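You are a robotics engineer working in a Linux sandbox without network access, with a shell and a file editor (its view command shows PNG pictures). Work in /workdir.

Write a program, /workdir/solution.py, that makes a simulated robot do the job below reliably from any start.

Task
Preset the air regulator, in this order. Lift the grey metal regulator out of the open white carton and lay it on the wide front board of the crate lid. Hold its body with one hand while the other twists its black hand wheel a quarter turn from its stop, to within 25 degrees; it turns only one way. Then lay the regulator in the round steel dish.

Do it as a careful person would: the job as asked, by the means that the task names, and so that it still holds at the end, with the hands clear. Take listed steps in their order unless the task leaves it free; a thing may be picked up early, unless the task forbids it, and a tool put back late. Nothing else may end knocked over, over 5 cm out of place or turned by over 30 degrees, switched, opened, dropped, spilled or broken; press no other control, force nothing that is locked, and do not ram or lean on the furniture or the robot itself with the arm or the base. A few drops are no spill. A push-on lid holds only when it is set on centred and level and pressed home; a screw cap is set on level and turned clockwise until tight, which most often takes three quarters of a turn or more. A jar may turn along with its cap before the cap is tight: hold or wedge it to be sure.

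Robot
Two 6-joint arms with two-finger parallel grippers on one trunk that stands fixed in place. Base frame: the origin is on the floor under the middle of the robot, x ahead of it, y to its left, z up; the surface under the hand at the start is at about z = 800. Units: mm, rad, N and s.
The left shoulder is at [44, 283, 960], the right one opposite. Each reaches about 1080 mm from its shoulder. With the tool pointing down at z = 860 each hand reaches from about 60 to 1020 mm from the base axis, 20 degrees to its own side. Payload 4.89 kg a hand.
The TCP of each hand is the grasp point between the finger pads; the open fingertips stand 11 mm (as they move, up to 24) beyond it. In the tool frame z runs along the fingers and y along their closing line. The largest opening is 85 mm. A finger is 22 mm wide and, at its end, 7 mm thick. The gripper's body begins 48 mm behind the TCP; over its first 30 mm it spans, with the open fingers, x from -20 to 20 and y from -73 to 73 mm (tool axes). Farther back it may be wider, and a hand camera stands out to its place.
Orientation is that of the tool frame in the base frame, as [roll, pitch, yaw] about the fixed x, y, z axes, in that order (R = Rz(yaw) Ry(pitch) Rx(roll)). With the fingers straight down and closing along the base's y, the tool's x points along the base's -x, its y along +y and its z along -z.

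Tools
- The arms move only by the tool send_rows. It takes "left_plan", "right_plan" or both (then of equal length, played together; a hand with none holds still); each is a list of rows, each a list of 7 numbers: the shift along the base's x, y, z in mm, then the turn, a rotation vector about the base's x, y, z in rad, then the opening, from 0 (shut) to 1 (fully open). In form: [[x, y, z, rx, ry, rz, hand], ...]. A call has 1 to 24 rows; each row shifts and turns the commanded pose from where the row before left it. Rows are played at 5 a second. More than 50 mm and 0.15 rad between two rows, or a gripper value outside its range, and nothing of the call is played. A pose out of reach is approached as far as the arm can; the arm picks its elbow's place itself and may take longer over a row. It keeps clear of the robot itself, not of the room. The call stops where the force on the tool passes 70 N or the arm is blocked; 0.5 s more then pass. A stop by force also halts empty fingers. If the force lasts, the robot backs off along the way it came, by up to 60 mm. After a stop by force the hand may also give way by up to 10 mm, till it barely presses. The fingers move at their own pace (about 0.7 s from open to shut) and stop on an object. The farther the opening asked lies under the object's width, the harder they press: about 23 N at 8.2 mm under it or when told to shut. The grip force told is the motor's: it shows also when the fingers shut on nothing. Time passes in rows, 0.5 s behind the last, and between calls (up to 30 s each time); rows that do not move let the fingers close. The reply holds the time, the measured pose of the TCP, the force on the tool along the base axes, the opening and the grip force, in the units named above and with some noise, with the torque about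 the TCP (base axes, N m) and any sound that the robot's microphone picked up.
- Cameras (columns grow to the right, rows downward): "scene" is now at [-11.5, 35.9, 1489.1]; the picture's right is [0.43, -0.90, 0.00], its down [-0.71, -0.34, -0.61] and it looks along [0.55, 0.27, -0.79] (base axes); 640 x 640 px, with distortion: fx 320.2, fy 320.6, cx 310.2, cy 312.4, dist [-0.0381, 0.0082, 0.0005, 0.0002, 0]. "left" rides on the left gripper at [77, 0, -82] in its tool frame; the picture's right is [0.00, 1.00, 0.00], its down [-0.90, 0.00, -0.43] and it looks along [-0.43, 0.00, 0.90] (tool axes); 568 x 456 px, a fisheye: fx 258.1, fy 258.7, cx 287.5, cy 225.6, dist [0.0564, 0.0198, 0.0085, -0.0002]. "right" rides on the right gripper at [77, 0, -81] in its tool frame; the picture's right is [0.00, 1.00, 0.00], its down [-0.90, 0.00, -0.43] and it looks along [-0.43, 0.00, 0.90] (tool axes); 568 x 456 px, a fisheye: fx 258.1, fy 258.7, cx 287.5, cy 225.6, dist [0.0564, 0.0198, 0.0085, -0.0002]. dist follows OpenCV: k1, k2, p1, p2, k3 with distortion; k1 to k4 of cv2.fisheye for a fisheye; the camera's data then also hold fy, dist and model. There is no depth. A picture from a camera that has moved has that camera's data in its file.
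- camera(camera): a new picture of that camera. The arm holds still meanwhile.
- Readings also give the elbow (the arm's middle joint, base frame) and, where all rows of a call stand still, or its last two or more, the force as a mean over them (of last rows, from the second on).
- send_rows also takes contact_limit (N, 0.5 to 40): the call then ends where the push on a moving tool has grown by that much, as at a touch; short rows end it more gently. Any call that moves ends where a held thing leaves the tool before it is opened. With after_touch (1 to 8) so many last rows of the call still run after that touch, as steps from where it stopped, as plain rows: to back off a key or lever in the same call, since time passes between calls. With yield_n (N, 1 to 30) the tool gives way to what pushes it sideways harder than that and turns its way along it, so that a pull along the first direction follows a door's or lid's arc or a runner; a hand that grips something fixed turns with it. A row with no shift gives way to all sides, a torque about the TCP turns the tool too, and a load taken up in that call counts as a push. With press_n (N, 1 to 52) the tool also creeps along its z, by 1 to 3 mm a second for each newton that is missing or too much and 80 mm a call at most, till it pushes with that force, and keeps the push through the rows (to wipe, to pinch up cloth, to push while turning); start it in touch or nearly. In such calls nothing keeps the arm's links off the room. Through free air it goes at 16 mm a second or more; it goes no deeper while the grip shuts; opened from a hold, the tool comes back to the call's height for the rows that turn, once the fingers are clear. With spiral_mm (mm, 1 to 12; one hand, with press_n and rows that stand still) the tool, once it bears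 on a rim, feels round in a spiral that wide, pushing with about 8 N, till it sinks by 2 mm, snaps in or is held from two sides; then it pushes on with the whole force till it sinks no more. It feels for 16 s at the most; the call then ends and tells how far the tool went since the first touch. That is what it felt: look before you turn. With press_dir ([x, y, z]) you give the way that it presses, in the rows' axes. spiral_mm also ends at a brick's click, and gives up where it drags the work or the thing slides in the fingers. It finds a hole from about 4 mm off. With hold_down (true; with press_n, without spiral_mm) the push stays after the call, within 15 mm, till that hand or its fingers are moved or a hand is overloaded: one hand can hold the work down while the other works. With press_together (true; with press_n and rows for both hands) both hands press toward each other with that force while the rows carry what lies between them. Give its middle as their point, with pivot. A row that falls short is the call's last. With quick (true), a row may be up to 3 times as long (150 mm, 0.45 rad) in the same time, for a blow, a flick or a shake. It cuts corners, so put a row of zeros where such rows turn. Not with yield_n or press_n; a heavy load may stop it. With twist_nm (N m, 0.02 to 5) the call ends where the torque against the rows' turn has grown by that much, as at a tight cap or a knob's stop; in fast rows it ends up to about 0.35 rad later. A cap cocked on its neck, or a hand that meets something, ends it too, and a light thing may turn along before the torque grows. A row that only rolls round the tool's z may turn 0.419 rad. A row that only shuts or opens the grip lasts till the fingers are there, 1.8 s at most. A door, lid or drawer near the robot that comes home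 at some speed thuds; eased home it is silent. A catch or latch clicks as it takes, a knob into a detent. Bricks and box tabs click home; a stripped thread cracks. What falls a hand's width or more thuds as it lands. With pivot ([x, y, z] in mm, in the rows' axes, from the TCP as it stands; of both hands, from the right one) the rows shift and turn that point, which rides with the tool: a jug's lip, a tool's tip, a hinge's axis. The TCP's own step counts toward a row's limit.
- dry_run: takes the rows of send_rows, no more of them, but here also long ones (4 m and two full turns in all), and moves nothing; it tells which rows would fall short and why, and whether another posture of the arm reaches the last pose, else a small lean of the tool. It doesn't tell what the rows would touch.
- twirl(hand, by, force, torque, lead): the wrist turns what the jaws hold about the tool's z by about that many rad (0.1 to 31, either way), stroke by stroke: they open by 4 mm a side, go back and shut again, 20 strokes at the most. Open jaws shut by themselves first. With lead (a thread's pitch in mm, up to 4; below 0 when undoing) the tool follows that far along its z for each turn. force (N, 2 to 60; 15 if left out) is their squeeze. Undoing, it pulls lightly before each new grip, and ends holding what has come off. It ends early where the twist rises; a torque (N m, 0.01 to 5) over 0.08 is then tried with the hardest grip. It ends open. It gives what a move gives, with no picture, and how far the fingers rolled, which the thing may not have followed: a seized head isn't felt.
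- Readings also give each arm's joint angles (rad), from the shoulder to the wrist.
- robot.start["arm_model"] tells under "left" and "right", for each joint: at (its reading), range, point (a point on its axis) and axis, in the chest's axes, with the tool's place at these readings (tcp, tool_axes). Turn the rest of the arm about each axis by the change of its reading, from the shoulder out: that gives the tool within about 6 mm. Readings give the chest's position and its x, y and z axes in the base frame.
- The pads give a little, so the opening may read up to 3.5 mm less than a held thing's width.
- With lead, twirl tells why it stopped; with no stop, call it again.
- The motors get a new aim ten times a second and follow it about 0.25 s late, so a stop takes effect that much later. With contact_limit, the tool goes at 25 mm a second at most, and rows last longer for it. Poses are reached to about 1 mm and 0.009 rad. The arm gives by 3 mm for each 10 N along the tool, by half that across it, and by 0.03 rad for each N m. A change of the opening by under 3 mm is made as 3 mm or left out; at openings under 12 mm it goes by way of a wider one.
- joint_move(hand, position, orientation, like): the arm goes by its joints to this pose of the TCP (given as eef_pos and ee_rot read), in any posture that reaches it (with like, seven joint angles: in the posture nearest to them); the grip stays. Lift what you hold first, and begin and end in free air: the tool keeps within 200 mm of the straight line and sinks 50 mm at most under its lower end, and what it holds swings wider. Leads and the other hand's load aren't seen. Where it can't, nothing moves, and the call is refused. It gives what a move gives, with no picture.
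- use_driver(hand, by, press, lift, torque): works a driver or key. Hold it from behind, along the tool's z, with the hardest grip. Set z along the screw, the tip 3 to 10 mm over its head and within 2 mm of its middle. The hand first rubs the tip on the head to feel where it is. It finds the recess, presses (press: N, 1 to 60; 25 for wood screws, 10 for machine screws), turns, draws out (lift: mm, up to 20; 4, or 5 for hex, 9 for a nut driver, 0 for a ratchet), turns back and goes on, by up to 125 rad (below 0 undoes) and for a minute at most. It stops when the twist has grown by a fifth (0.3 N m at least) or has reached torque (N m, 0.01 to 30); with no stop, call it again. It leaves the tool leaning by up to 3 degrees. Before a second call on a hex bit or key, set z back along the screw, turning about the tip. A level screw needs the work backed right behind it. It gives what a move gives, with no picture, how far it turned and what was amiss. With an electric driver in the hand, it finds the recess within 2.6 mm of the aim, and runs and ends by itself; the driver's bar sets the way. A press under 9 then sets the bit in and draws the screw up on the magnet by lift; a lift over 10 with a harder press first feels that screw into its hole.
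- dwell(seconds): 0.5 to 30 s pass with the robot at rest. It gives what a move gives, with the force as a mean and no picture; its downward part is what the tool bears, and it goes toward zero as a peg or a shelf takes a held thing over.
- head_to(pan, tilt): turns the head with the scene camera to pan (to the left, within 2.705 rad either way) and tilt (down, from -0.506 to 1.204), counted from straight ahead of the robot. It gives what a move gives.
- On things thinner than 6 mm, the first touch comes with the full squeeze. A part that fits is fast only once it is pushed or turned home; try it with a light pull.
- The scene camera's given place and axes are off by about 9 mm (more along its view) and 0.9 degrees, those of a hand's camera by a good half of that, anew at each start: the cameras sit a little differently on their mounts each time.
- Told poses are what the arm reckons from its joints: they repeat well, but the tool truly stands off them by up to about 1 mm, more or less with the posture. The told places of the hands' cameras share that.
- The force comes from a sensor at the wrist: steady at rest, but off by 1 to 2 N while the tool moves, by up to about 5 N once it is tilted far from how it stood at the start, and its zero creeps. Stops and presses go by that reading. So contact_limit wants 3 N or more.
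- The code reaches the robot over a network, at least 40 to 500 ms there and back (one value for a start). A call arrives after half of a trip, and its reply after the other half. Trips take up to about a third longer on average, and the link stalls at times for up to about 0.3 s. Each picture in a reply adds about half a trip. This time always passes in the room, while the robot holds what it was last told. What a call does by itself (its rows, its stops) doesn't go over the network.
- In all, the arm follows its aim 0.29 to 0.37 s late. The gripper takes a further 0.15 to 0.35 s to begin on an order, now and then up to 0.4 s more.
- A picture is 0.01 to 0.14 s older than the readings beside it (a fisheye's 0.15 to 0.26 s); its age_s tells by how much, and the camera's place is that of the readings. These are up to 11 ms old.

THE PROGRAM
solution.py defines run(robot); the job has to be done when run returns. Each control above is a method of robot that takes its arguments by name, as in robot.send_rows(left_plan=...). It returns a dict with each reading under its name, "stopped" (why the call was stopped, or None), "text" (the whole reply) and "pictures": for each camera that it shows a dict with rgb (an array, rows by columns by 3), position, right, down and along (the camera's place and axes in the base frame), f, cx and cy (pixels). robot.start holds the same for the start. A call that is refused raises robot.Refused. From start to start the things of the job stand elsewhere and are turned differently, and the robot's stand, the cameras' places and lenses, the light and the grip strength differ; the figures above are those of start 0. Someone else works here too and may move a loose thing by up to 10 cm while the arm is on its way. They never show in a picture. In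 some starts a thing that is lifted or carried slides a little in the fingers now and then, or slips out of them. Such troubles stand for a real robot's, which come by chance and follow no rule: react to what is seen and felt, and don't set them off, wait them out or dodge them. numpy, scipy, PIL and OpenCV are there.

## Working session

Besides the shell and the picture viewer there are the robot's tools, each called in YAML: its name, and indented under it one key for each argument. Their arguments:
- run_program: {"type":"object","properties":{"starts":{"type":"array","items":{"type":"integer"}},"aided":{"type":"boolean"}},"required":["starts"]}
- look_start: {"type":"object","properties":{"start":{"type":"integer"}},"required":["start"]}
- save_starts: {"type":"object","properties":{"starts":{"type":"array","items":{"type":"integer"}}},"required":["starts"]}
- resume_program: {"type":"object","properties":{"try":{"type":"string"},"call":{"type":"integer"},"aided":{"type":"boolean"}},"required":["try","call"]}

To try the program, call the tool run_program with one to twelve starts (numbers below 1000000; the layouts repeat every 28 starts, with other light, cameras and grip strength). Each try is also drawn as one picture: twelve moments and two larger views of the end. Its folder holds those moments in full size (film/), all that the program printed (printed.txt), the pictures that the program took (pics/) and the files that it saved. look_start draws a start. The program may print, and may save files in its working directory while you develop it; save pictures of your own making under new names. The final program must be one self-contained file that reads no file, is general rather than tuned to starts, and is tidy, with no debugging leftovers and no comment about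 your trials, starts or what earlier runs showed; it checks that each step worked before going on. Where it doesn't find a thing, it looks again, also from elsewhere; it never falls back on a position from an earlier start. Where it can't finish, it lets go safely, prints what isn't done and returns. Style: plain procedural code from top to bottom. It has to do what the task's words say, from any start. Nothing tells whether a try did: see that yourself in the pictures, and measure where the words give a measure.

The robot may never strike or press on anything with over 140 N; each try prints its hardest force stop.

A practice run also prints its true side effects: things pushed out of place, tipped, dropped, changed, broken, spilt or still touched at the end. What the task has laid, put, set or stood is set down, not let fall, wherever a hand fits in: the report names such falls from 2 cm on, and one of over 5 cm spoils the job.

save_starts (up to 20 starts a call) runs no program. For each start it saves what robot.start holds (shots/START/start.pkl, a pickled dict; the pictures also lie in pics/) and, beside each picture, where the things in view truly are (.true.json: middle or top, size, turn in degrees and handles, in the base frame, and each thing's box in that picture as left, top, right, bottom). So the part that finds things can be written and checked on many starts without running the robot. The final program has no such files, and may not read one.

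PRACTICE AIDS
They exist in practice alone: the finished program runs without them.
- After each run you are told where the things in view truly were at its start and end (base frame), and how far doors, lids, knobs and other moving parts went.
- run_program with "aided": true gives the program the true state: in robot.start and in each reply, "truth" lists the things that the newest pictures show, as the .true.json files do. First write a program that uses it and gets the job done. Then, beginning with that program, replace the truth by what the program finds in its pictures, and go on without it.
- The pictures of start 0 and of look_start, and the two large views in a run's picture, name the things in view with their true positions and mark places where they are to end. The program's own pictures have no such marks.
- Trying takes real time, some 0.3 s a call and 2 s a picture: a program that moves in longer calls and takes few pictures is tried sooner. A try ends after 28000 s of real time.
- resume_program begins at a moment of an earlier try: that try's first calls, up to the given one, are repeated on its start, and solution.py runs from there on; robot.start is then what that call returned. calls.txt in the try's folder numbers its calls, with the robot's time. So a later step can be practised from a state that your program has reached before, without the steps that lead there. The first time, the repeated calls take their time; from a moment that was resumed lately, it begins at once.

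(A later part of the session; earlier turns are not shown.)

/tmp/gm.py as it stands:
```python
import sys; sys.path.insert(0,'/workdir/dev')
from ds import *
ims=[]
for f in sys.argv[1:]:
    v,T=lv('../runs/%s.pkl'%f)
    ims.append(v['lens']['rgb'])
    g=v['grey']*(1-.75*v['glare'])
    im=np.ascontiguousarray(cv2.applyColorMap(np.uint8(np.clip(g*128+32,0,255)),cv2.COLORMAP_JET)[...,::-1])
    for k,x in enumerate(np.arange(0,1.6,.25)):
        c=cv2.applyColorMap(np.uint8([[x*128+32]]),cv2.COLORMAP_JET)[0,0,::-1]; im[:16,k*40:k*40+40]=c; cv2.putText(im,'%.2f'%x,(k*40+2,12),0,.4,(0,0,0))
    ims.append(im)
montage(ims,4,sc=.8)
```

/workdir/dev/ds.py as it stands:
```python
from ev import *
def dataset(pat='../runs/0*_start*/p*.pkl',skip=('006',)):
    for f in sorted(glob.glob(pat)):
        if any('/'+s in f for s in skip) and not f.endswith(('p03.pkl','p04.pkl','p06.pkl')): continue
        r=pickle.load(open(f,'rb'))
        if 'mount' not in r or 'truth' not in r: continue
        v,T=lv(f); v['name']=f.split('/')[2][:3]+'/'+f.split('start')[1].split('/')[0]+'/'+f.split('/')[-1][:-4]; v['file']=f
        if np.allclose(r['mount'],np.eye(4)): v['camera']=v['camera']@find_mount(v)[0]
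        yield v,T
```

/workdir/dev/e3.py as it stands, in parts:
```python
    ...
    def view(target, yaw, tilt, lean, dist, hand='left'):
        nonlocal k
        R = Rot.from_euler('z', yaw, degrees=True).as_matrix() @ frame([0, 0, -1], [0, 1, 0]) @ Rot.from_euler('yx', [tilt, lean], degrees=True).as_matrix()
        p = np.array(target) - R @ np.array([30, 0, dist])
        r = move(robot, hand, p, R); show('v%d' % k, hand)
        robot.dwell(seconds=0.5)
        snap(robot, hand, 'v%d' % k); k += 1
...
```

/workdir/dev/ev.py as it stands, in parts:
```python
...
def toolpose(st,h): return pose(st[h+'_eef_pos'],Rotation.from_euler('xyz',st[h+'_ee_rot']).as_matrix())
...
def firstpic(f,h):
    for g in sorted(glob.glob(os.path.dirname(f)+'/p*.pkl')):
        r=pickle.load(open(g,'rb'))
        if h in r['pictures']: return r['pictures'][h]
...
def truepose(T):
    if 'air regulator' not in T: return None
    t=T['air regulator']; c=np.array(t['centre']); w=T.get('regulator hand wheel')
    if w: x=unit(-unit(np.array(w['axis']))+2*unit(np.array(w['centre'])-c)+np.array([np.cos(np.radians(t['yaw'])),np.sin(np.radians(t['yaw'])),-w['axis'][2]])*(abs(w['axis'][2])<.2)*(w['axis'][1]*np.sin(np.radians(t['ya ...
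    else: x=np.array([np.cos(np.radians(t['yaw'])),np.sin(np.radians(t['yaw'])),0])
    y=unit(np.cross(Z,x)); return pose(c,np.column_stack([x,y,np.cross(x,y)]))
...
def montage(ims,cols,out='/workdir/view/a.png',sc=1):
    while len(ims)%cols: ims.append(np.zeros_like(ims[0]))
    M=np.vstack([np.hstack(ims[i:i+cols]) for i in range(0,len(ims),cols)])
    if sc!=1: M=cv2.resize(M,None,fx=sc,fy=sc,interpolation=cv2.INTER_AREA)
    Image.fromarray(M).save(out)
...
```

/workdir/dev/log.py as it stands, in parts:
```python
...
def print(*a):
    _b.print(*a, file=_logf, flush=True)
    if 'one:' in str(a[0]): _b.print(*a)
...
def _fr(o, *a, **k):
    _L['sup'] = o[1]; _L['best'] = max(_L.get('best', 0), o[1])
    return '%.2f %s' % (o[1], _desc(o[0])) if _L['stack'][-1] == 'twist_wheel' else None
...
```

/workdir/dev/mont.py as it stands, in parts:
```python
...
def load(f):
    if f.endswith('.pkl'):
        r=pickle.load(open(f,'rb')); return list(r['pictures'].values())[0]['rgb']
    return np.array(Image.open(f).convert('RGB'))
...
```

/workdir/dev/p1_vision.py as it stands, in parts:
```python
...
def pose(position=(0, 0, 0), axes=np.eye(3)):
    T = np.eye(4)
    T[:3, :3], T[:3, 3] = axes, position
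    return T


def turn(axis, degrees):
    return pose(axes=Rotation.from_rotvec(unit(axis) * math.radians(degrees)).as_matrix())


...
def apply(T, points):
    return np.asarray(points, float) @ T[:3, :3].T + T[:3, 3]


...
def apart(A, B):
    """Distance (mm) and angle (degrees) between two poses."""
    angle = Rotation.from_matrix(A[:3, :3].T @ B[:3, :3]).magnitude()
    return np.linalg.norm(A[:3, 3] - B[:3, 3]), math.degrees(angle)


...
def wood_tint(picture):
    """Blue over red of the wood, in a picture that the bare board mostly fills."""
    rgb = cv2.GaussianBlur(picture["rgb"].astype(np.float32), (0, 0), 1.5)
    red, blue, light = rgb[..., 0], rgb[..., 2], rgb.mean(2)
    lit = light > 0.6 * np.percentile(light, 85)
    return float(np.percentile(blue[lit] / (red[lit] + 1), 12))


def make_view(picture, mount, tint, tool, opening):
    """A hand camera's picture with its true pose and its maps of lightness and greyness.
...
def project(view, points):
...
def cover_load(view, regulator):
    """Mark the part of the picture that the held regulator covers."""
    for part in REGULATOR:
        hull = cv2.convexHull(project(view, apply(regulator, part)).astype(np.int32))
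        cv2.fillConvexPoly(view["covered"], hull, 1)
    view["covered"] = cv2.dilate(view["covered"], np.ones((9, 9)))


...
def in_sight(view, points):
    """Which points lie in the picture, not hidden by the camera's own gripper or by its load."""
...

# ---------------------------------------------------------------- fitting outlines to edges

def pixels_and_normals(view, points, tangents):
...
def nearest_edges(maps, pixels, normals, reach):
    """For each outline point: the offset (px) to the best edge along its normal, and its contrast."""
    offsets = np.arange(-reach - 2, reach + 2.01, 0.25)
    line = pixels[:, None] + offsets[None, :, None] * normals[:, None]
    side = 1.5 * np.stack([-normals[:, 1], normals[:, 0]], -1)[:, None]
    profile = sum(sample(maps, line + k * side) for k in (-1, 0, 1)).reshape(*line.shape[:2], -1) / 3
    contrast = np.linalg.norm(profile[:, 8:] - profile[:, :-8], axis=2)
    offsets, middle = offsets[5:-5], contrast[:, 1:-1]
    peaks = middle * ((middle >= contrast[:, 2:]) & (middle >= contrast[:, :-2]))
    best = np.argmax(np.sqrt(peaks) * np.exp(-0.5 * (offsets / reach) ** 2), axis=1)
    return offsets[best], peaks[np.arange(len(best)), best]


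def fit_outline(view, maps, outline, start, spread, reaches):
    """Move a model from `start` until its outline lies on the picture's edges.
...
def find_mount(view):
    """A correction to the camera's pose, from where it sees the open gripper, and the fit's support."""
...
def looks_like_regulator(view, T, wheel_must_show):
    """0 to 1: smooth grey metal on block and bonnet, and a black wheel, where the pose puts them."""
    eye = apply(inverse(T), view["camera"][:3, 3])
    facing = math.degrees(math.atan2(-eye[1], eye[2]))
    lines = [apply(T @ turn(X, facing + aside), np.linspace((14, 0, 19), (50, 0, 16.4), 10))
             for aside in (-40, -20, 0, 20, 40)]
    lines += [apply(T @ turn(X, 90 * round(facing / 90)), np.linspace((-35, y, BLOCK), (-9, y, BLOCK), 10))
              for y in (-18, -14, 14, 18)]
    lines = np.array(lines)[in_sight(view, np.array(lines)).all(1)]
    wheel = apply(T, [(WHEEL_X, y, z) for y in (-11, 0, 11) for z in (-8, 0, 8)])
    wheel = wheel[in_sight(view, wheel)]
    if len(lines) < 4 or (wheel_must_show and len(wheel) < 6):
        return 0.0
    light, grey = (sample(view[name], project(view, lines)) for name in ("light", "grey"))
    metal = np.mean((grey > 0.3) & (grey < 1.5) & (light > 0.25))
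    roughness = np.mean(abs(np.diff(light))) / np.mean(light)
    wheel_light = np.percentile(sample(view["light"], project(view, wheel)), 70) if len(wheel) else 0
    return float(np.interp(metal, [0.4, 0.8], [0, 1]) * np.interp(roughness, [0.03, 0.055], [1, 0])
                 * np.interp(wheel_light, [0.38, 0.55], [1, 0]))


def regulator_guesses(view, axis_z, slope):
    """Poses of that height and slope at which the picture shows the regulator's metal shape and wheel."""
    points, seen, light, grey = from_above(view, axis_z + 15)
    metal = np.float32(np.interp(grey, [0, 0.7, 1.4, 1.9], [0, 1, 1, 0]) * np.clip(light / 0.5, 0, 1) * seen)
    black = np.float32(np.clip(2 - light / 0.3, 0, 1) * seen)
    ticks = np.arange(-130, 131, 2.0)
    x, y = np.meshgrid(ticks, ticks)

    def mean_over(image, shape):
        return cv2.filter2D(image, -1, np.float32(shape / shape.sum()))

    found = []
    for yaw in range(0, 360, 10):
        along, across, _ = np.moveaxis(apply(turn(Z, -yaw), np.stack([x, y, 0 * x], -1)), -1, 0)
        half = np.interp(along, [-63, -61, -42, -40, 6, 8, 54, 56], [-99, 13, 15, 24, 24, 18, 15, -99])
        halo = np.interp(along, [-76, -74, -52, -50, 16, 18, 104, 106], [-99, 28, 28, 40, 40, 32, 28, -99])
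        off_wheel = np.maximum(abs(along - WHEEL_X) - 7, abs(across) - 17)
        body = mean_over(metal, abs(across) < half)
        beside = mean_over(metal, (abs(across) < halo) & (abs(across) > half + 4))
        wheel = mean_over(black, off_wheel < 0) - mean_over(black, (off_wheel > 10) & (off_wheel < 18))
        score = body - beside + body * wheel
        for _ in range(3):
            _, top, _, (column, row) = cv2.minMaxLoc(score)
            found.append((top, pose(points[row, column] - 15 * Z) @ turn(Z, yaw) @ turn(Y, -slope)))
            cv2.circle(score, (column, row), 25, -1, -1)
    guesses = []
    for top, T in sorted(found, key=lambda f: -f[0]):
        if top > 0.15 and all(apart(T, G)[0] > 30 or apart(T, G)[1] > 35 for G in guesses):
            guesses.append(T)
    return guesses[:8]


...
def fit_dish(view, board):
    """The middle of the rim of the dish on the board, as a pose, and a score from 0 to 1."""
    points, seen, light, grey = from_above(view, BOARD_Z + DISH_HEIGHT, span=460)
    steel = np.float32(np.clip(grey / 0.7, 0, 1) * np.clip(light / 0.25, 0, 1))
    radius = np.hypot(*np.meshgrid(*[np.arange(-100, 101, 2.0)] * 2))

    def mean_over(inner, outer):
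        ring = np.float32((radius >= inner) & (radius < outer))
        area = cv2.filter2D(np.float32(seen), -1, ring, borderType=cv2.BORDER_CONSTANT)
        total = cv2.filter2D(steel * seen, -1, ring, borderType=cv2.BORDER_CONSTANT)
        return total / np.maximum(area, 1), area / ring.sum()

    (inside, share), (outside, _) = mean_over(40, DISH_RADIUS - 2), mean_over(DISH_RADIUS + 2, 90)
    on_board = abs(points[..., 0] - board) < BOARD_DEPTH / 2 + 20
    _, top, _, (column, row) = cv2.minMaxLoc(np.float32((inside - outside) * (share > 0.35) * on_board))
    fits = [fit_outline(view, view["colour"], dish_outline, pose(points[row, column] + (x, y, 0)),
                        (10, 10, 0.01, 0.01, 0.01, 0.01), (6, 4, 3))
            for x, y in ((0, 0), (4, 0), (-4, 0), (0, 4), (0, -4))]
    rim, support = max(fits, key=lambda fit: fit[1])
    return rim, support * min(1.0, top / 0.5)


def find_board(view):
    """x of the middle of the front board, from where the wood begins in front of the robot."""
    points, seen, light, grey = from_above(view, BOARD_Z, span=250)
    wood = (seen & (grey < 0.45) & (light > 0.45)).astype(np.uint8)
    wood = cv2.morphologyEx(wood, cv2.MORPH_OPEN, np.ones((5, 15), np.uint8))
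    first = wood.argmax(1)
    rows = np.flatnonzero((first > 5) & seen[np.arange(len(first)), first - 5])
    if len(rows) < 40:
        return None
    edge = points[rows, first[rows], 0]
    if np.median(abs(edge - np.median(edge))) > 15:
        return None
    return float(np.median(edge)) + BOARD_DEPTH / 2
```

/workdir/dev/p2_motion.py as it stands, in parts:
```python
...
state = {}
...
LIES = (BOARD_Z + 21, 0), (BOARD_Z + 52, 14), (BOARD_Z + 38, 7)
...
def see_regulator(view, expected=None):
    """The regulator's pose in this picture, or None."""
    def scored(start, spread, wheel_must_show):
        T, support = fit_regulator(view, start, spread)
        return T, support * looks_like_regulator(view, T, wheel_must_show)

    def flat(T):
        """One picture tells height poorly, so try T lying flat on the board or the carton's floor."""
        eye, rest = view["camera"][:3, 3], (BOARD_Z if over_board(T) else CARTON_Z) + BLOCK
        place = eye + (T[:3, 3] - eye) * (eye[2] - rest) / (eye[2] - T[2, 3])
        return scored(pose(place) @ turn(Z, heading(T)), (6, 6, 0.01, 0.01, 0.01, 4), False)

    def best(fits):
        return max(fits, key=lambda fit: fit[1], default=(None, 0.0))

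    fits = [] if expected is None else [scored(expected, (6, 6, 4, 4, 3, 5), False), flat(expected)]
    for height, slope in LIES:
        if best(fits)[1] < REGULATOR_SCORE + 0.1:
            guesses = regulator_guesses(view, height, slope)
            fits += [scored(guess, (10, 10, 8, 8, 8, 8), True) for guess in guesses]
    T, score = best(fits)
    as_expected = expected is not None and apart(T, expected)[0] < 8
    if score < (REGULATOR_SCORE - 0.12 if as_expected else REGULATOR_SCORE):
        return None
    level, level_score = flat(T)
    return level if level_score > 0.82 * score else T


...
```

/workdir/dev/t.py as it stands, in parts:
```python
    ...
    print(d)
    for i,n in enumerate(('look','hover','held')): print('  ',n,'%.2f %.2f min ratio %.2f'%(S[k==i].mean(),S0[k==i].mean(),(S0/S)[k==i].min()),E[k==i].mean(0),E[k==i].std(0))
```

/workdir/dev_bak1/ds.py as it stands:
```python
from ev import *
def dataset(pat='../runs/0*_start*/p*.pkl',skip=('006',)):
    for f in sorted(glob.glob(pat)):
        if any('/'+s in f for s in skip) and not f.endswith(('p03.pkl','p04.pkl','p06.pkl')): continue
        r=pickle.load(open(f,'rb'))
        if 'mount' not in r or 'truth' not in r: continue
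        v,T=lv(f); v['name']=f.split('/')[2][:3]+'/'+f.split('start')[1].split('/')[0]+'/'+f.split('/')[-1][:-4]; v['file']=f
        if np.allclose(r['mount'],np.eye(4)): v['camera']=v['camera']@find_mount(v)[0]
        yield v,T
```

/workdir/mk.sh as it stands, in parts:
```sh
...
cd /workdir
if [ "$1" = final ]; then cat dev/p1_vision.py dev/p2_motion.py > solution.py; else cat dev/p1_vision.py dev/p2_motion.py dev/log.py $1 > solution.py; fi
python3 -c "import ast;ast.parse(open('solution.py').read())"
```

View /workdir/view/a.png

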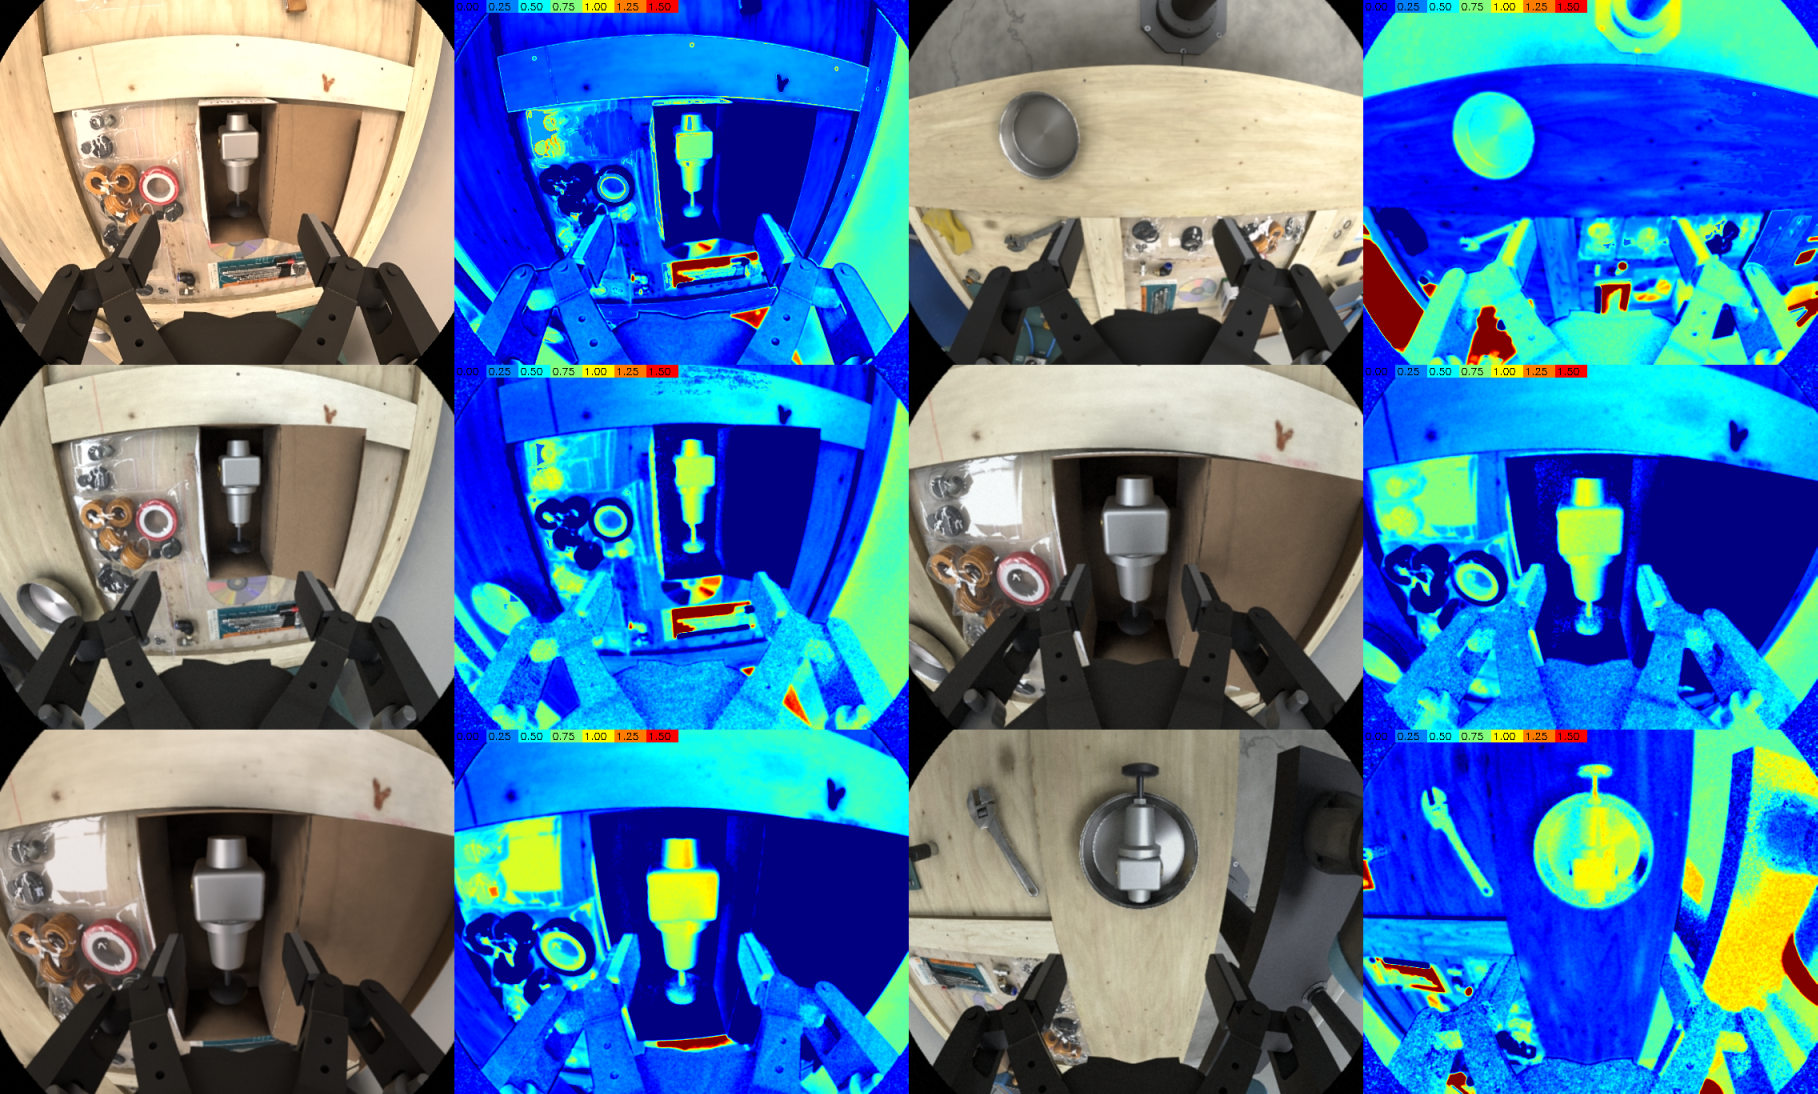

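```bash
cd /workdir/dev && python3 - <<'EOF'
p='p1_vision.py'; s=open(p).read()
def rep(a,b):
    global s
    assert s.count(a)==1,a
    s=s.replace(a,b)
rep("metal = np.mean((grey > 0.3) & (grey < 1.5) & (light > 0.25))","metal = np.mean((grey > 0.4) & (grey < 1.6) & (light > 0.25))")
rep("np.interp(grey, [0, 0.7, 1.4, 1.9], [0, 1, 1, 0])","np.interp(grey, [0.2, 0.8, 1.4, 2], [0, 1, 1, 0])")
rep("np.clip(grey / 0.7, 0, 1) * np.clip(light / 0.25, 0, 1)","np.interp(grey, [0.1, 0.75], [0, 1]) * np.clip(light / 0.25, 0, 1)")
rep("(grey < 0.45)","(grey < 0.42)")
open(p,'w').write(s)
EOF
cat > /tmp/stress.py <<'EOF'
import sys; sys.path.insert(0,'/workdir/dev')
from ds import *
exec(open('/workdir/dev/p2_motion.py').read())
from multiprocessing import Pool
cv2.setNumThreads(1)
VAR={'none':((1,1,1),0,0),'bright':((1.25,1.25,1.25),0,0),'warm':((1.22,1.13,1.0),0,0),'cool':((1.0,1.13,1.25),0,0),'dark':((.7,.7,.7),0,4),'blur':((1,1,1),.9,2)}
def alter(p,k):
    g,b,n=VAR[k]; f=p['rgb'].astype(np.float32)*np.float32(g)
    if b: f=cv2.GaussianBlur(f,(0,0),b)
    if n: f+=np.random.default_rng(0).normal(0,n,f.shape)
    return {**p,'rgb':np.uint8(np.clip(f+.5,0,255))}
_ll=looks_like_regulator; _fr=fit_regulator; S={}
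def fit_regulator(*a): o=_fr(*a); S['s']=o[1]; S['T']=o[0]; return o
def looks_like_regulator(*a): o=_ll(*a); S['all'].append((o*S['s'],S['T'])); return o
def job(a):
    f,k=a; r=pickle.load(open(f,'rb')); h=list(r['pictures'])[0]; st=r['state']; T={t['name']:t for t in r['truth']}; Tt=truepose(T)
    v=make_view(alter(r['pictures'][h],k),r['mount'],wood_tint(alter(firstpic(f,h),k)),toolpose(st,h),st[h+'_width'])
    L=open(os.path.dirname(f)+'/log.txt').read(); board=float(L.split('true [')[1].split(',')[0]); state['board']=board-10
    name=f[8:-4]; top=r['stack'][-1]; out=[]; S['all']=[]
    line=[l for l in L.split('\n') if ' %s '%f[-7:-4] in l]
    def dish():
        d=T.get('parts dish') ; was=[float(l.split('fit_dish: ')[1].split()[0]) for l in line if 'fit_dish' in l]
        rim,s=fit_dish(v,state['board']); c=np.array(T['steel parts dish']['centre'][:2]) if 'steel parts dish' in T else None
        if c is not None and was and was[0]>.62: out.append(('dish',name,k,s,math.dist(rim[:2,3],c)))
        elif c is None or math.dist(rim[:2,3],c)>15: out.append(('nodish',name,k,s,0))
    if top=='survey':
        m,s=find_mount(v); v0=make_view(r['pictures'][h],r['mount'],wood_tint(firstpic(f,h)),toolpose(st,h),st[h+'_width'])
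        out.append(('mount',name,k,s,apart(m,find_mount(v0)[0])[0])); v['camera']=v['camera']@m
        b=find_board(v); out.append(('board',name,k,float(b is not None),0 if b is None else abs(b+10-board))); dish()
    elif top in('find_regulator','hover_over'):
        vis=Tt is not None and in_sight(v,apply(Tt,[(-20,0,26),(30,0,18),(95,0,0)])).all()
        exp=Tt@pose((2,-2,0))@turn(Z,1) if top=='hover_over' and vis else None
        G=see_regulator(v,exp); kind=('hover' if exp is not None else 'find')+('C' if vis and Tt[2,3]<835 else 'B')
        good=[s for s,P in S['all'] if Tt is not None and apart(P,Tt)[0]<20]; bad=[s for s,P in S['all'] if Tt is None or apart(P,Tt)[0]>50]
        if vis: out.append((kind,name,k,max(good,default=0),99 if G is None else apart(G,Tt)[0]))
        if bad: out.append(('false',name,k,max(bad),0))
    elif top=='lay_in_dish':
        dish(); G=see_regulator(v,Tt@pose((2,-2,0))); out.append(('indish',name,k,max(s for s,P in S['all']),99 if G is None else apart(G,Tt)[0]))
    elif top=='bring_to_dish':
        cover_load(v,Tt); dish()
    return out
if __name__=='__main__':
    fs=sorted(sum((glob.glob('../runs/'+p) for p in sys.argv[1].split(',')),[])); ks=sys.argv[2].split(',')
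    jobs=[(f,k) for f in fs for k in ks if k in('none','dark','blur') or '1243' not in f]
    R=sum(Pool(2).map(job,jobs,1),[]); pickle.dump(R,open('/tmp/stress.pkl','wb'))
    for kind in sorted({r[0] for r in R}):
        for k in ks:
            Q=[r for r in R if r[0]==kind and r[2]==k]
            if not Q: continue
            s=np.array([r[3] for r in Q]); e=np.array([r[4] for r in Q])
            if kind in('false','nodish'): w=max(Q,key=lambda r:r[3]); print('%-7s%-7s n%3d max %.2f %s'%(kind,k,len(Q),w[3],w[1]))
            else: w=min(Q,key=lambda r:r[3]); print('%-7s%-7s n%3d min %.2f p10 %.2f med %.2f | err med %.1f p90 %.1f max %.1f miss %d | %s'%(kind,k,len(Q),s.min(),np.percentile(s,10),np.median(s),np.median(e),np.percentile(e,90),e[e<99].max(initial=0),(e==99).sum(),w[1]))
EOF
export OMP_NUM_THREADS=1 OPENBLAS_NUM_THREADS=1; time python3 /tmp/stress.py '01[78]_start*/p*.pkl' none
```

```text
board  none    n 46 min 0.00 p10 1.00 med 1.00 | err med 0.7 p90 1.9 max 2.5 miss 0 | 017_start28/p01
dish   none    n 72 min 0.36 p10 0.84 med 0.93 | err med 0.7 p90 1.3 max 3.9 miss 0 | 018_start226/p12
false  none    n 87 max 0.43 018_start1243/p06
findB  none    n 55 min 0.58 p10 0.68 med 0.79 | err med 1.0 p90 1.8 max 2.1 miss 0 | 017_start43/p10
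findC  none    n 25 min 0.00 p10 0.29 med 0.79 | err med 1.0 p90 60.4 max 2.6 miss 3 | 018_start1243/p05
hoverB none    n 50 min 0.61 p10 0.66 med 0.71 | err med 0.9 p90 1.7 max 2.1 miss 0 | 017_start43/p14
hoverC none    n 21 min 0.66 p10 0.69 med 0.78 | err med 0.7 p90 2.0 max 2.3 miss 0 | 018_start791/p04
indish none    n 21 min 0.73 p10 0.76 med 0.84 | err med 1.4 p90 4.4 max 4.8 miss 0 | 017_start32/p12
mount  none    n 46 min 0.83 p10 0.87 med 0.91 | err med 0.0 p90 0.0 max 0.0 miss 0 | 017_start37/p02
nodish none    n 14 max 0.91 018_start565/p01
real	2m35.890s
user	4m54.453s
sys	0m2.489s
```

```bash
cd /workdir/dev && python3 - <<'EOF'
import pickle
R=pickle.load(open('/tmp/stress.pkl','rb'))
for r in R:
    if (r[0]=='findC' and r[3]<.7) or (r[0]=='dish' and r[3]<.8) or (r[0]=='nodish' and r[3]>.3) or (r[0]=='false' and r[3]>.3) or (r[0]=='board' and r[3]==0): print(r)
EOF
grep -h fit_dish ../runs/018_start565/log.txt ../runs/018_start226/log.txt; python3 /tmp/gm.py 018_start226/p12 018_start565/p01
```

```text
('board', '017_start28/p01', 'none', 0.0, 0)
('false', '017_start31/p06', 'none', 0.3010840977104753, 0)
('false', '017_start31/p09', 'none', 0.3741143047809601, 0)
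('false', '017_start38/p09', 'none', 0.3186516923938513, 0)
('false', '017_start38/p10', 'none', 0.30355976026612014, 0)
('board', '017_start41/p02', 'none', 0.0, 0)
('nodish', '017_start43/p01', 'none', 0.8942195773124695, 0)
('false', '017_start43/p09', 'none', 0.3834841549396515, 0)
('false', '017_start43/p10', 'none', 0.360845685005188, 0)
('false', '017_start43/p13', 'none', 0.30270132678435285, 0)
('false', '017_start47/p09', 'none', 0.33753085136413574, 0)
('false', '017_start47/p11', 'none', 0.31679821014404297, 0)
('false', '017_start47/p12', 'none', 0.363634318113327, 0)
('false', '018_start113/p09', 'none', 0.3326614201068878, 0)
('false', '018_start1243/p04', 'none', 0.3067705531915028, 0)
('findC', '018_start1243/p05', 'none', 0, 99)
('false', '018_start1243/p05', 'none', 0.3665864169597626, 0)
('findC', '018_start1243/p06', 'none', 0.0, 99)
('false', '018_start1243/p06', 'none', 0.4318463206291199, 0)
('findC', '018_start1243/p07', 'none', 0, 99)
('false', '018_start1243/p08', 'none', 0.36399854057364994, 0)
('false', '018_start1243/p10', 'none', 0.31128352880477905, 0)
('dish', '018_start226/p12', 'none', 0.3611845374107361, 251.18776301664806)
('nodish', '018_start339/p01', 'none', 0.4012135461407311, 0)
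('false', '018_start339/p15', 'none', 0.3537520468235016, 0)
('nodish', '018_start565/p01', 'none', 0.9070017337799072, 0)
('dish', '018_start791/p02', 'none', 0.6504790782928467, 3.9301964795064697)
('nodish', '018_start904/p02', 'none', 0.8526377081871033, 0)
#3 p01 fit_dish: 0.91 [377. -73. 859.] err [0.2 0.2 0. ]
#6 p02 fit_dish: 0.92 [377. -73. 859.] err [-0.  -0.2  0. ]
#73 p11 fit_dish: 1.00 [377. -73. 859.] err [-0.3  0.1  0. ]
#82 p12 fit_dish: 0.92 [377. -73. 859.] err [-0.2 -0.1  0. ]
#3 p01 fit_dish: 0.38 [ 514. -258.  859.] err [-4.1  3.8 -0. ]
#6 p02 fit_dish: 0.94 [ 518. -262.  859.] err [-0.4 -0.2  0. ]
#74 p11 fit_dish: 0.79 [ 518. -262.  859.] err [-0.3 -0.   0. ]
#84 p12 fit_dish: 0.97 [ 518. -262.  859.] err [ 0. -0.  0.]
```

View /workdir/view/a.png

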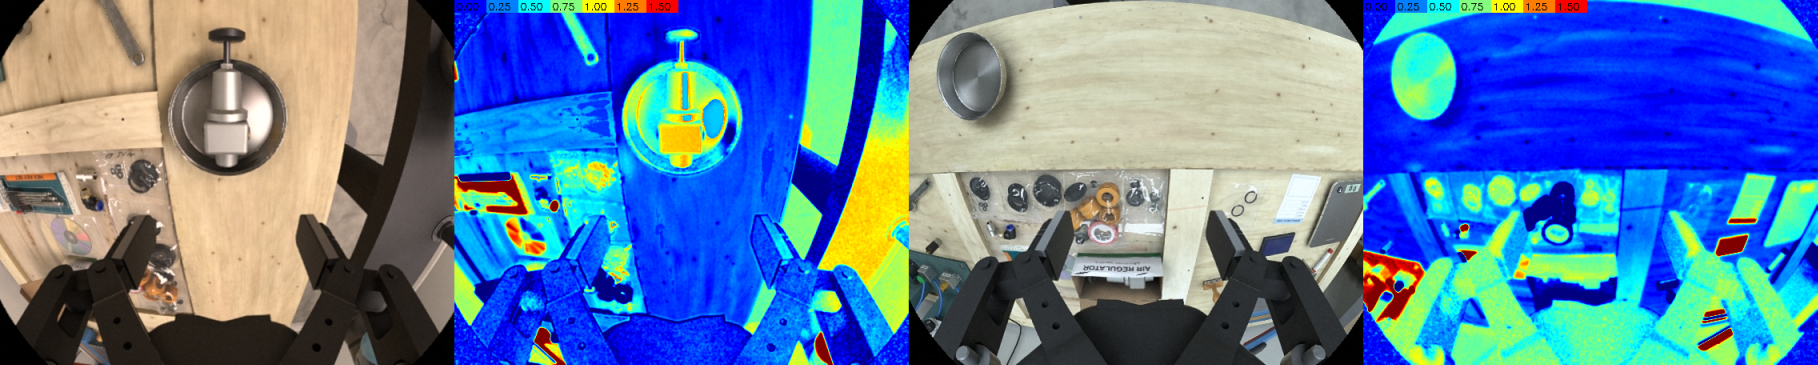

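```bash
cd /workdir/dev && python3 - <<'EOF'
p='p1_vision.py'; s=open(p).read()
def rep(a,b):
    global s
    assert s.count(a)==1,a
    s=s.replace(a,b)
old=s[s.index("    _, top, _, (column, row) = cv2.minMaxLoc(np.float32((inside - outside)"):s.index("def find_board(")]
new='''    fits = []
    for top, place in peaks((inside - outside) * (share > 0.35) * on_board, points):
        for shift in (0 * X, 4 * X, -4 * X, 4 * Y, -4 * Y):
            rim, support = fit_outline(view, view["colour"], dish_outline, pose(place + shift),
                                       (10, 10, 0.01, 0.01, 0.01, 0.01), (6, 4, 3))
            fits.append((rim, support * min(1.0, top / 0.45)))
    return max(fits, key=lambda fit: fit[1])


'''
rep(old,new)
rep('''        score = body - beside + body * wheel
        for _ in range(3):
            _, top, _, (column, row) = cv2.minMaxLoc(score)
            found.append((top, pose(points[row, column] - 15 * Z) @ turn(Z, yaw) @ turn(Y, -slope)))
            cv2.circle(score, (column, row), 25, -1, -1)
''','''        for top, place in peaks(body - beside + body * wheel, points):
            found.append((top, pose(place - 15 * Z) @ turn(Z, yaw) @ turn(Y, -slope)))
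''')
rep('''# ---------------------------------------------------------------- fitting outlines to edges
''','''def peaks(score, points):
    """The three highest peaks of a score laid on a plane, each with its point."""
    score, found = np.array(score, np.float32), []
    for _ in range(3):
        _, top, _, (column, row) = cv2.minMaxLoc(score)
        found.append((top, points[row, column]))
        cv2.circle(score, (column, row), 25, -1, -1)
    return found


# ---------------------------------------------------------------- fitting outlines to edges
''')
rep("np.interp(grey, [0.1, 0.75], [0, 1])","np.interp(grey, [0.15, 0.7], [0, 1])")
rep('''    peaks = middle * ((middle >= contrast[:, 2:]) & (middle >= contrast[:, :-2]))
    best = np.argmax(np.sqrt(peaks) * np.exp(-0.5 * (offsets / reach) ** 2), axis=1)
    return offsets[best], peaks[np.arange(len(best)), best]''','''    edges = middle * ((middle >= contrast[:, 2:]) & (middle >= contrast[:, :-2]))
    best = np.argmax(np.sqrt(edges) * np.exp(-0.5 * (offsets / reach) ** 2), axis=1)
    return offsets[best], edges[np.arange(len(best)), best]''')
open(p,'w').write(s)
p='/tmp/stress.py'; s=open(p).read()
rep("c=np.array(T['steel parts dish']['centre'][:2]) if 'steel parts dish' in T else None","c=np.array(T['steel parts dish']['centre'][:2]) if 'steel parts dish' in T else d and np.array(d['top'][:2])")
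open(p,'w').write(s)
EOF
export OMP_NUM_THREADS=1 OPENBLAS_NUM_THREADS=1; time python3 /tmp/stress.py '01[78]_start*/p*.pkl' none,bright,warm,cool,dark,blur > /tmp/stress.txt 2>&1; cat /tmp/stress.txt
```

```text
Still running in the background as job /tmp/bash_jobs.1000/9dbf6c0fc307 (pid 6572).
```

```bash
cat /tmp/stress.txt
```

```text
board  none    n 46 min 0.00 p10 1.00 med 1.00 | err med 0.7 p90 1.9 max 2.5 miss 0 | 017_start28/p01
board  bright  n 44 min 0.00 p10 1.00 med 1.00 | err med 0.8 p90 2.9 max 4.5 miss 0 | 017_start28/p01
board  warm    n 44 min 0.00 p10 1.00 med 1.00 | err med 0.7 p90 3.0 max 4.5 miss 0 | 017_start28/p01
board  cool    n 44 min 0.00 p10 1.00 med 1.00 | err med 0.7 p90 1.9 max 2.3 miss 0 | 017_start28/p01
board  dark    n 46 min 0.00 p10 1.00 med 1.00 | err med 0.7 p90 2.4 max 3.8 miss 0 | 017_start28/p01
board  blur    n 46 min 0.00 p10 1.00 med 1.00 | err med 0.7 p90 2.4 max 4.1 miss 0 | 017_start28/p01
dish   none    n 75 min 0.65 p10 0.86 med 0.93 | err med 0.7 p90 1.3 max 3.9 miss 0 | 018_start791/p02
dish   bright  n 74 min 0.46 p10 0.79 med 0.93 | err med 0.7 p90 1.3 max 3.6 miss 0 | 018_start226/p11
dish   warm    n 74 min 0.65 p10 0.86 med 0.93 | err med 0.7 p90 1.2 max 3.5 miss 0 | 018_start1017/p11
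dish   cool    n 74 min 0.64 p10 0.84 med 0.93 | err med 0.7 p90 1.3 max 3.9 miss 0 | 018_start791/p02
dish   dark    n 75 min 0.65 p10 0.86 med 0.93 | err med 0.7 p90 1.4 max 3.8 miss 0 | 018_start791/p02
dish   blur    n 75 min 0.61 p10 0.82 med 0.89 | err med 0.9 p90 1.5 max 4.3 miss 0 | 018_start791/p02
false  none    n 87 max 0.43 018_start1243/p06
false  bright  n 78 max 0.40 017_start47/p13
false  warm    n 78 max 0.44 017_start38/p10
false  cool    n 79 max 0.38 017_start43/p09
false  dark    n 87 max 0.43 017_start31/p09
false  blur    n 92 max 0.52 018_start565/p07
findB  none    n 55 min 0.58 p10 0.68 med 0.79 | err med 1.0 p90 1.8 max 2.1 miss 0 | 017_start43/p10
findB  bright  n 55 min 0.00 p10 0.00 med 0.79 | err med 1.2 p90 99.0 max 1.9 miss 8 | 017_start38/p10
findB  warm    n 55 min 0.00 p10 0.68 med 0.80 | err med 1.0 p90 1.8 max 2.2 miss 1 | 017_start38/p10
findB  cool    n 55 min 0.00 p10 0.67 med 0.79 | err med 1.1 p90 1.8 max 2.0 miss 2 | 018_start339/p08
findB  dark    n 55 min 0.61 p10 0.70 med 0.80 | err med 1.0 p90 1.7 max 2.2 miss 0 | 017_start43/p10
findB  blur    n 55 min 0.54 p10 0.65 med 0.72 | err med 1.0 p90 1.7 max 6.9 miss 0 | 017_start43/p10
findC  none    n 25 min 0.00 p10 0.29 med 0.79 | err med 1.0 p90 60.4 max 2.6 miss 3 | 018_start1243/p05
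findC  bright  n 21 min 0.72 p10 0.77 med 0.79 | err med 0.9 p90 1.9 max 2.6 miss 0 | 017_start31/p03
findC  warm    n 21 min 0.71 p10 0.76 med 0.79 | err med 0.9 p90 1.9 max 2.5 miss 0 | 017_start31/p03
findC  cool    n 21 min 0.72 p10 0.75 med 0.79 | err med 0.9 p90 1.8 max 2.6 miss 0 | 017_start31/p03
findC  dark    n 25 min 0.00 p10 0.00 med 0.78 | err med 1.2 p90 99.0 max 2.6 miss 5 | 017_start38/p03
findC  blur    n 25 min 0.00 p10 0.13 med 0.76 | err med 1.1 p90 99.0 max 2.6 miss 4 | 017_start38/p03
hoverB none    n 50 min 0.61 p10 0.66 med 0.71 | err med 0.9 p90 1.7 max 2.1 miss 0 | 017_start43/p14
hoverB bright  n 50 min 0.62 p10 0.66 med 0.72 | err med 1.0 p90 1.7 max 2.0 miss 0 | 017_start43/p14
hoverB warm    n 50 min 0.63 p10 0.66 med 0.72 | err med 1.0 p90 1.6 max 2.0 miss 0 | 017_start43/p14
hoverB cool    n 50 min 0.59 p10 0.65 med 0.71 | err med 1.0 p90 1.8 max 5.4 miss 0 | 017_start38/p11
hoverB dark    n 50 min 0.63 p10 0.65 med 0.73 | err med 1.0 p90 1.7 max 2.2 miss 0 | 018_start452/p07
hoverB blur    n 50 min 0.60 p10 0.62 med 0.67 | err med 1.0 p90 1.9 max 5.4 miss 0 | 017_start43/p11
hoverC none    n 21 min 0.66 p10 0.69 med 0.78 | err med 0.7 p90 2.0 max 2.3 miss 0 | 018_start791/p04
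hoverC bright  n 21 min 0.68 p10 0.71 med 0.79 | err med 0.7 p90 2.0 max 2.2 miss 0 | 018_start791/p04
hoverC warm    n 21 min 0.67 p10 0.70 med 0.78 | err med 0.8 p90 2.0 max 2.3 miss 0 | 018_start791/p04
hoverC cool    n 21 min 0.67 p10 0.70 med 0.80 | err med 0.7 p90 2.0 max 2.3 miss 0 | 018_start791/p04
hoverC dark    n 21 min 0.70 p10 0.71 med 0.78 | err med 0.7 p90 1.9 max 2.2 miss 0 | 017_start38/p04
hoverC blur    n 21 min 0.64 p10 0.66 med 0.73 | err med 0.8 p90 2.0 max 2.5 miss 0 | 018_start791/p04
indish none    n 21 min 0.73 p10 0.76 med 0.84 | err med 1.4 p90 4.4 max 4.8 miss 0 | 017_start32/p12
indish bright  n 21 min 0.75 p10 0.78 med 0.85 | err med 1.5 p90 3.9 max 4.6 miss 0 | 017_start38/p19
indish warm    n 21 min 0.72 p10 0.77 med 0.84 | err med 1.2 p90 4.1 max 4.8 miss 0 | 017_start38/p19
indish cool    n 21 min 0.52 p10 0.72 med 0.82 | err med 1.2 p90 4.1 max 4.9 miss 0 | 018_start904/p12
indish dark    n 21 min 0.73 p10 0.75 med 0.84 | err med 1.5 p90 4.4 max 5.0 miss 0 | 017_start32/p12
indish blur    n 21 min 0.69 p10 0.73 med 0.79 | err med 1.3 p90 5.7 max 5.8 miss 0 | 017_start32/p12
mount  none    n 46 min 0.83 p10 0.87 med 0.91 | err med 0.0 p90 0.0 max 0.0 miss 0 | 017_start37/p02
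mount  bright  n 44 min 0.82 p10 0.87 med 0.91 | err med 0.0 p90 0.1 max 0.3 miss 0 | 017_start37/p02
mount  warm    n 44 min 0.82 p10 0.87 med 0.91 | err med 0.0 p90 0.1 max 0.3 miss 0 | 017_start37/p02
mount  cool    n 44 min 0.82 p10 0.87 med 0.92 | err med 0.0 p90 0.1 max 0.3 miss 0 | 017_start37/p02
mount  dark    n 46 min 0.83 p10 0.88 med 0.91 | err med 0.0 p90 0.1 max 0.3 miss 0 | 017_start37/p02
mount  blur    n 46 min 0.78 p10 0.83 med 0.88 | err med 0.1 p90 0.3 max 0.5 miss 0 | 017_start37/p02
nodish none    n 11 max 0.46 018_start339/p01
nodish bright  n 10 max 0.41 018_start339/p01
nodish warm    n 10 max 0.45 018_start339/p01
nodish cool    n 10 max 0.46 018_start339/p01
nodish dark    n 11 max 0.48 018_start339/p01
nodish blur    n 11 max 0.43 018_start339/p01
```

```bash
cd /workdir/dev && cat > /tmp/gg.py <<'EOF'
import sys; sys.path.insert(0,'/tmp')
from stress import *
ims=[]
for a in sys.argv[1:]:
    f,k=a.split(':'); f='../runs/%s.pkl'%f
    r=pickle.load(open(f,'rb')); h=list(r['pictures'])[0]; st=r['state']; T={t['name']:t for t in r['truth']}; Tt=truepose(T)
    v=make_view(alter(r['pictures'][h],k),r['mount'],wood_tint(alter(firstpic(f,h),k)),toolpose(st,h),st[h+'_width'])
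    im=v['lens']['rgb'].copy(); S['all']=[]; print(a); t=time.time(); gs=regulator_guesses(v,*LIES[0]); print('guess t %.2f'%(time.time()-t)); t=time.time()
    for i,g in enumerate(gs):
        G,s=fit_regulator(v,g,(10,10,8,8,8,8)); l=looks_like_regulator(v,G,True)
        p=project(v,apply(g,[(-60,0,15),(95,0,15)])).astype(int); cv2.arrowedLine(im,tuple(p[0].tolist()),tuple(p[1].tolist()),(255,0,0),1); cv2.putText(im,str(i),tuple(p[0].tolist()),0,.5,(0,0,255),2)
        if apart(g,Tt)[0]<60 or s*l>.35: print('  ',i,'%.2f %.2f'%(s,l),err(Tt,g),err(Tt,G))
    print('fit t %.2f'%((time.time()-t)/max(1,len(gs)))); ims.append(im)
montage(ims,3)
EOF
python3 /tmp/gg.py 017_start38/p03:dark 017_start38/p03:none 018_start1243/p06:none 018_start1243/p05:none 017_start38/p10:bright 018_start565/p07:blur
```

```text
017_start38/p03:dark
guess t 1.04
   1 0.35 0.00 [ 15.6  -8.6  10.    0.    0.  -11.8] [ 20.1  -5.4  -2.7   5.2  -2.1 -13.4]
   2 0.41 0.00 [  9.6  -6.4  10.    0.    0.  158.2] [ 11.3  -8.7  22.7  -3.6   2.6 156.8]
   6 0.38 0.00 [  13.9    1.5   10.    -0.    -0.  -161.8] [  11.8    4.3   14.6   -8.6    0.2 -162. ]
fit t 0.11
017_start38/p03:none
guess t 1.03
   1 0.82 1.00 [ 3.9  1.8 10.   0.   0.   8.2] [ 1.1 -0.1 -2.9 -1.8 -1.2 -0.2]
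   2 0.37 0.00 [ 11.6  -6.5  10.    0.    0.  158.2] [ 10.8  -9.4  21.9  -1.9  10.2 155.6]
   7 0.37 0.00 [  13.9    1.5   10.    -0.    -0.  -161.8] [  11.7    4.2   15.2   -4.3   -5.3 -163. ]
fit t 0.10
018_start1243/p06:none
guess t 1.08
   1 0.36 0.00 [  3.3 -19.5  10.    0.    0.  138.2] [  4.4 -10.5   5.3   2.7  -0.1 133.9]
   3 0.62 0.00 [ -2.6 -15.3  10.    0.    0.   -1.8] [  0.6   0.1   1.5 -10.6  -1.4  -0.7]
fit t 0.11
018_start1243/p05:none
guess t 1.08
   5 0.37 1.00 [-405.7  181.7   10.     0.     0.    -1.8] [-404.8  192.7   21.    -5.4   -7.2  -14.7]
   7 0.45 0.00 [-49.2   4.2  10.    0.    0.  -21.8] [-54.5   2.6  31.4   5.4   6.5 -23.3]
fit t 0.09
017_start38/p10:bright
guess t 1.12
fit t 0.11
018_start565/p07:blur
guess t 1.11
   0 0.59 1.00 [-1.  -1.2 -5.   0.   0.  -0. ] [ 5.3 -0.5 -4.  -0.4  0.  -0.6]
fit t 0.10
```

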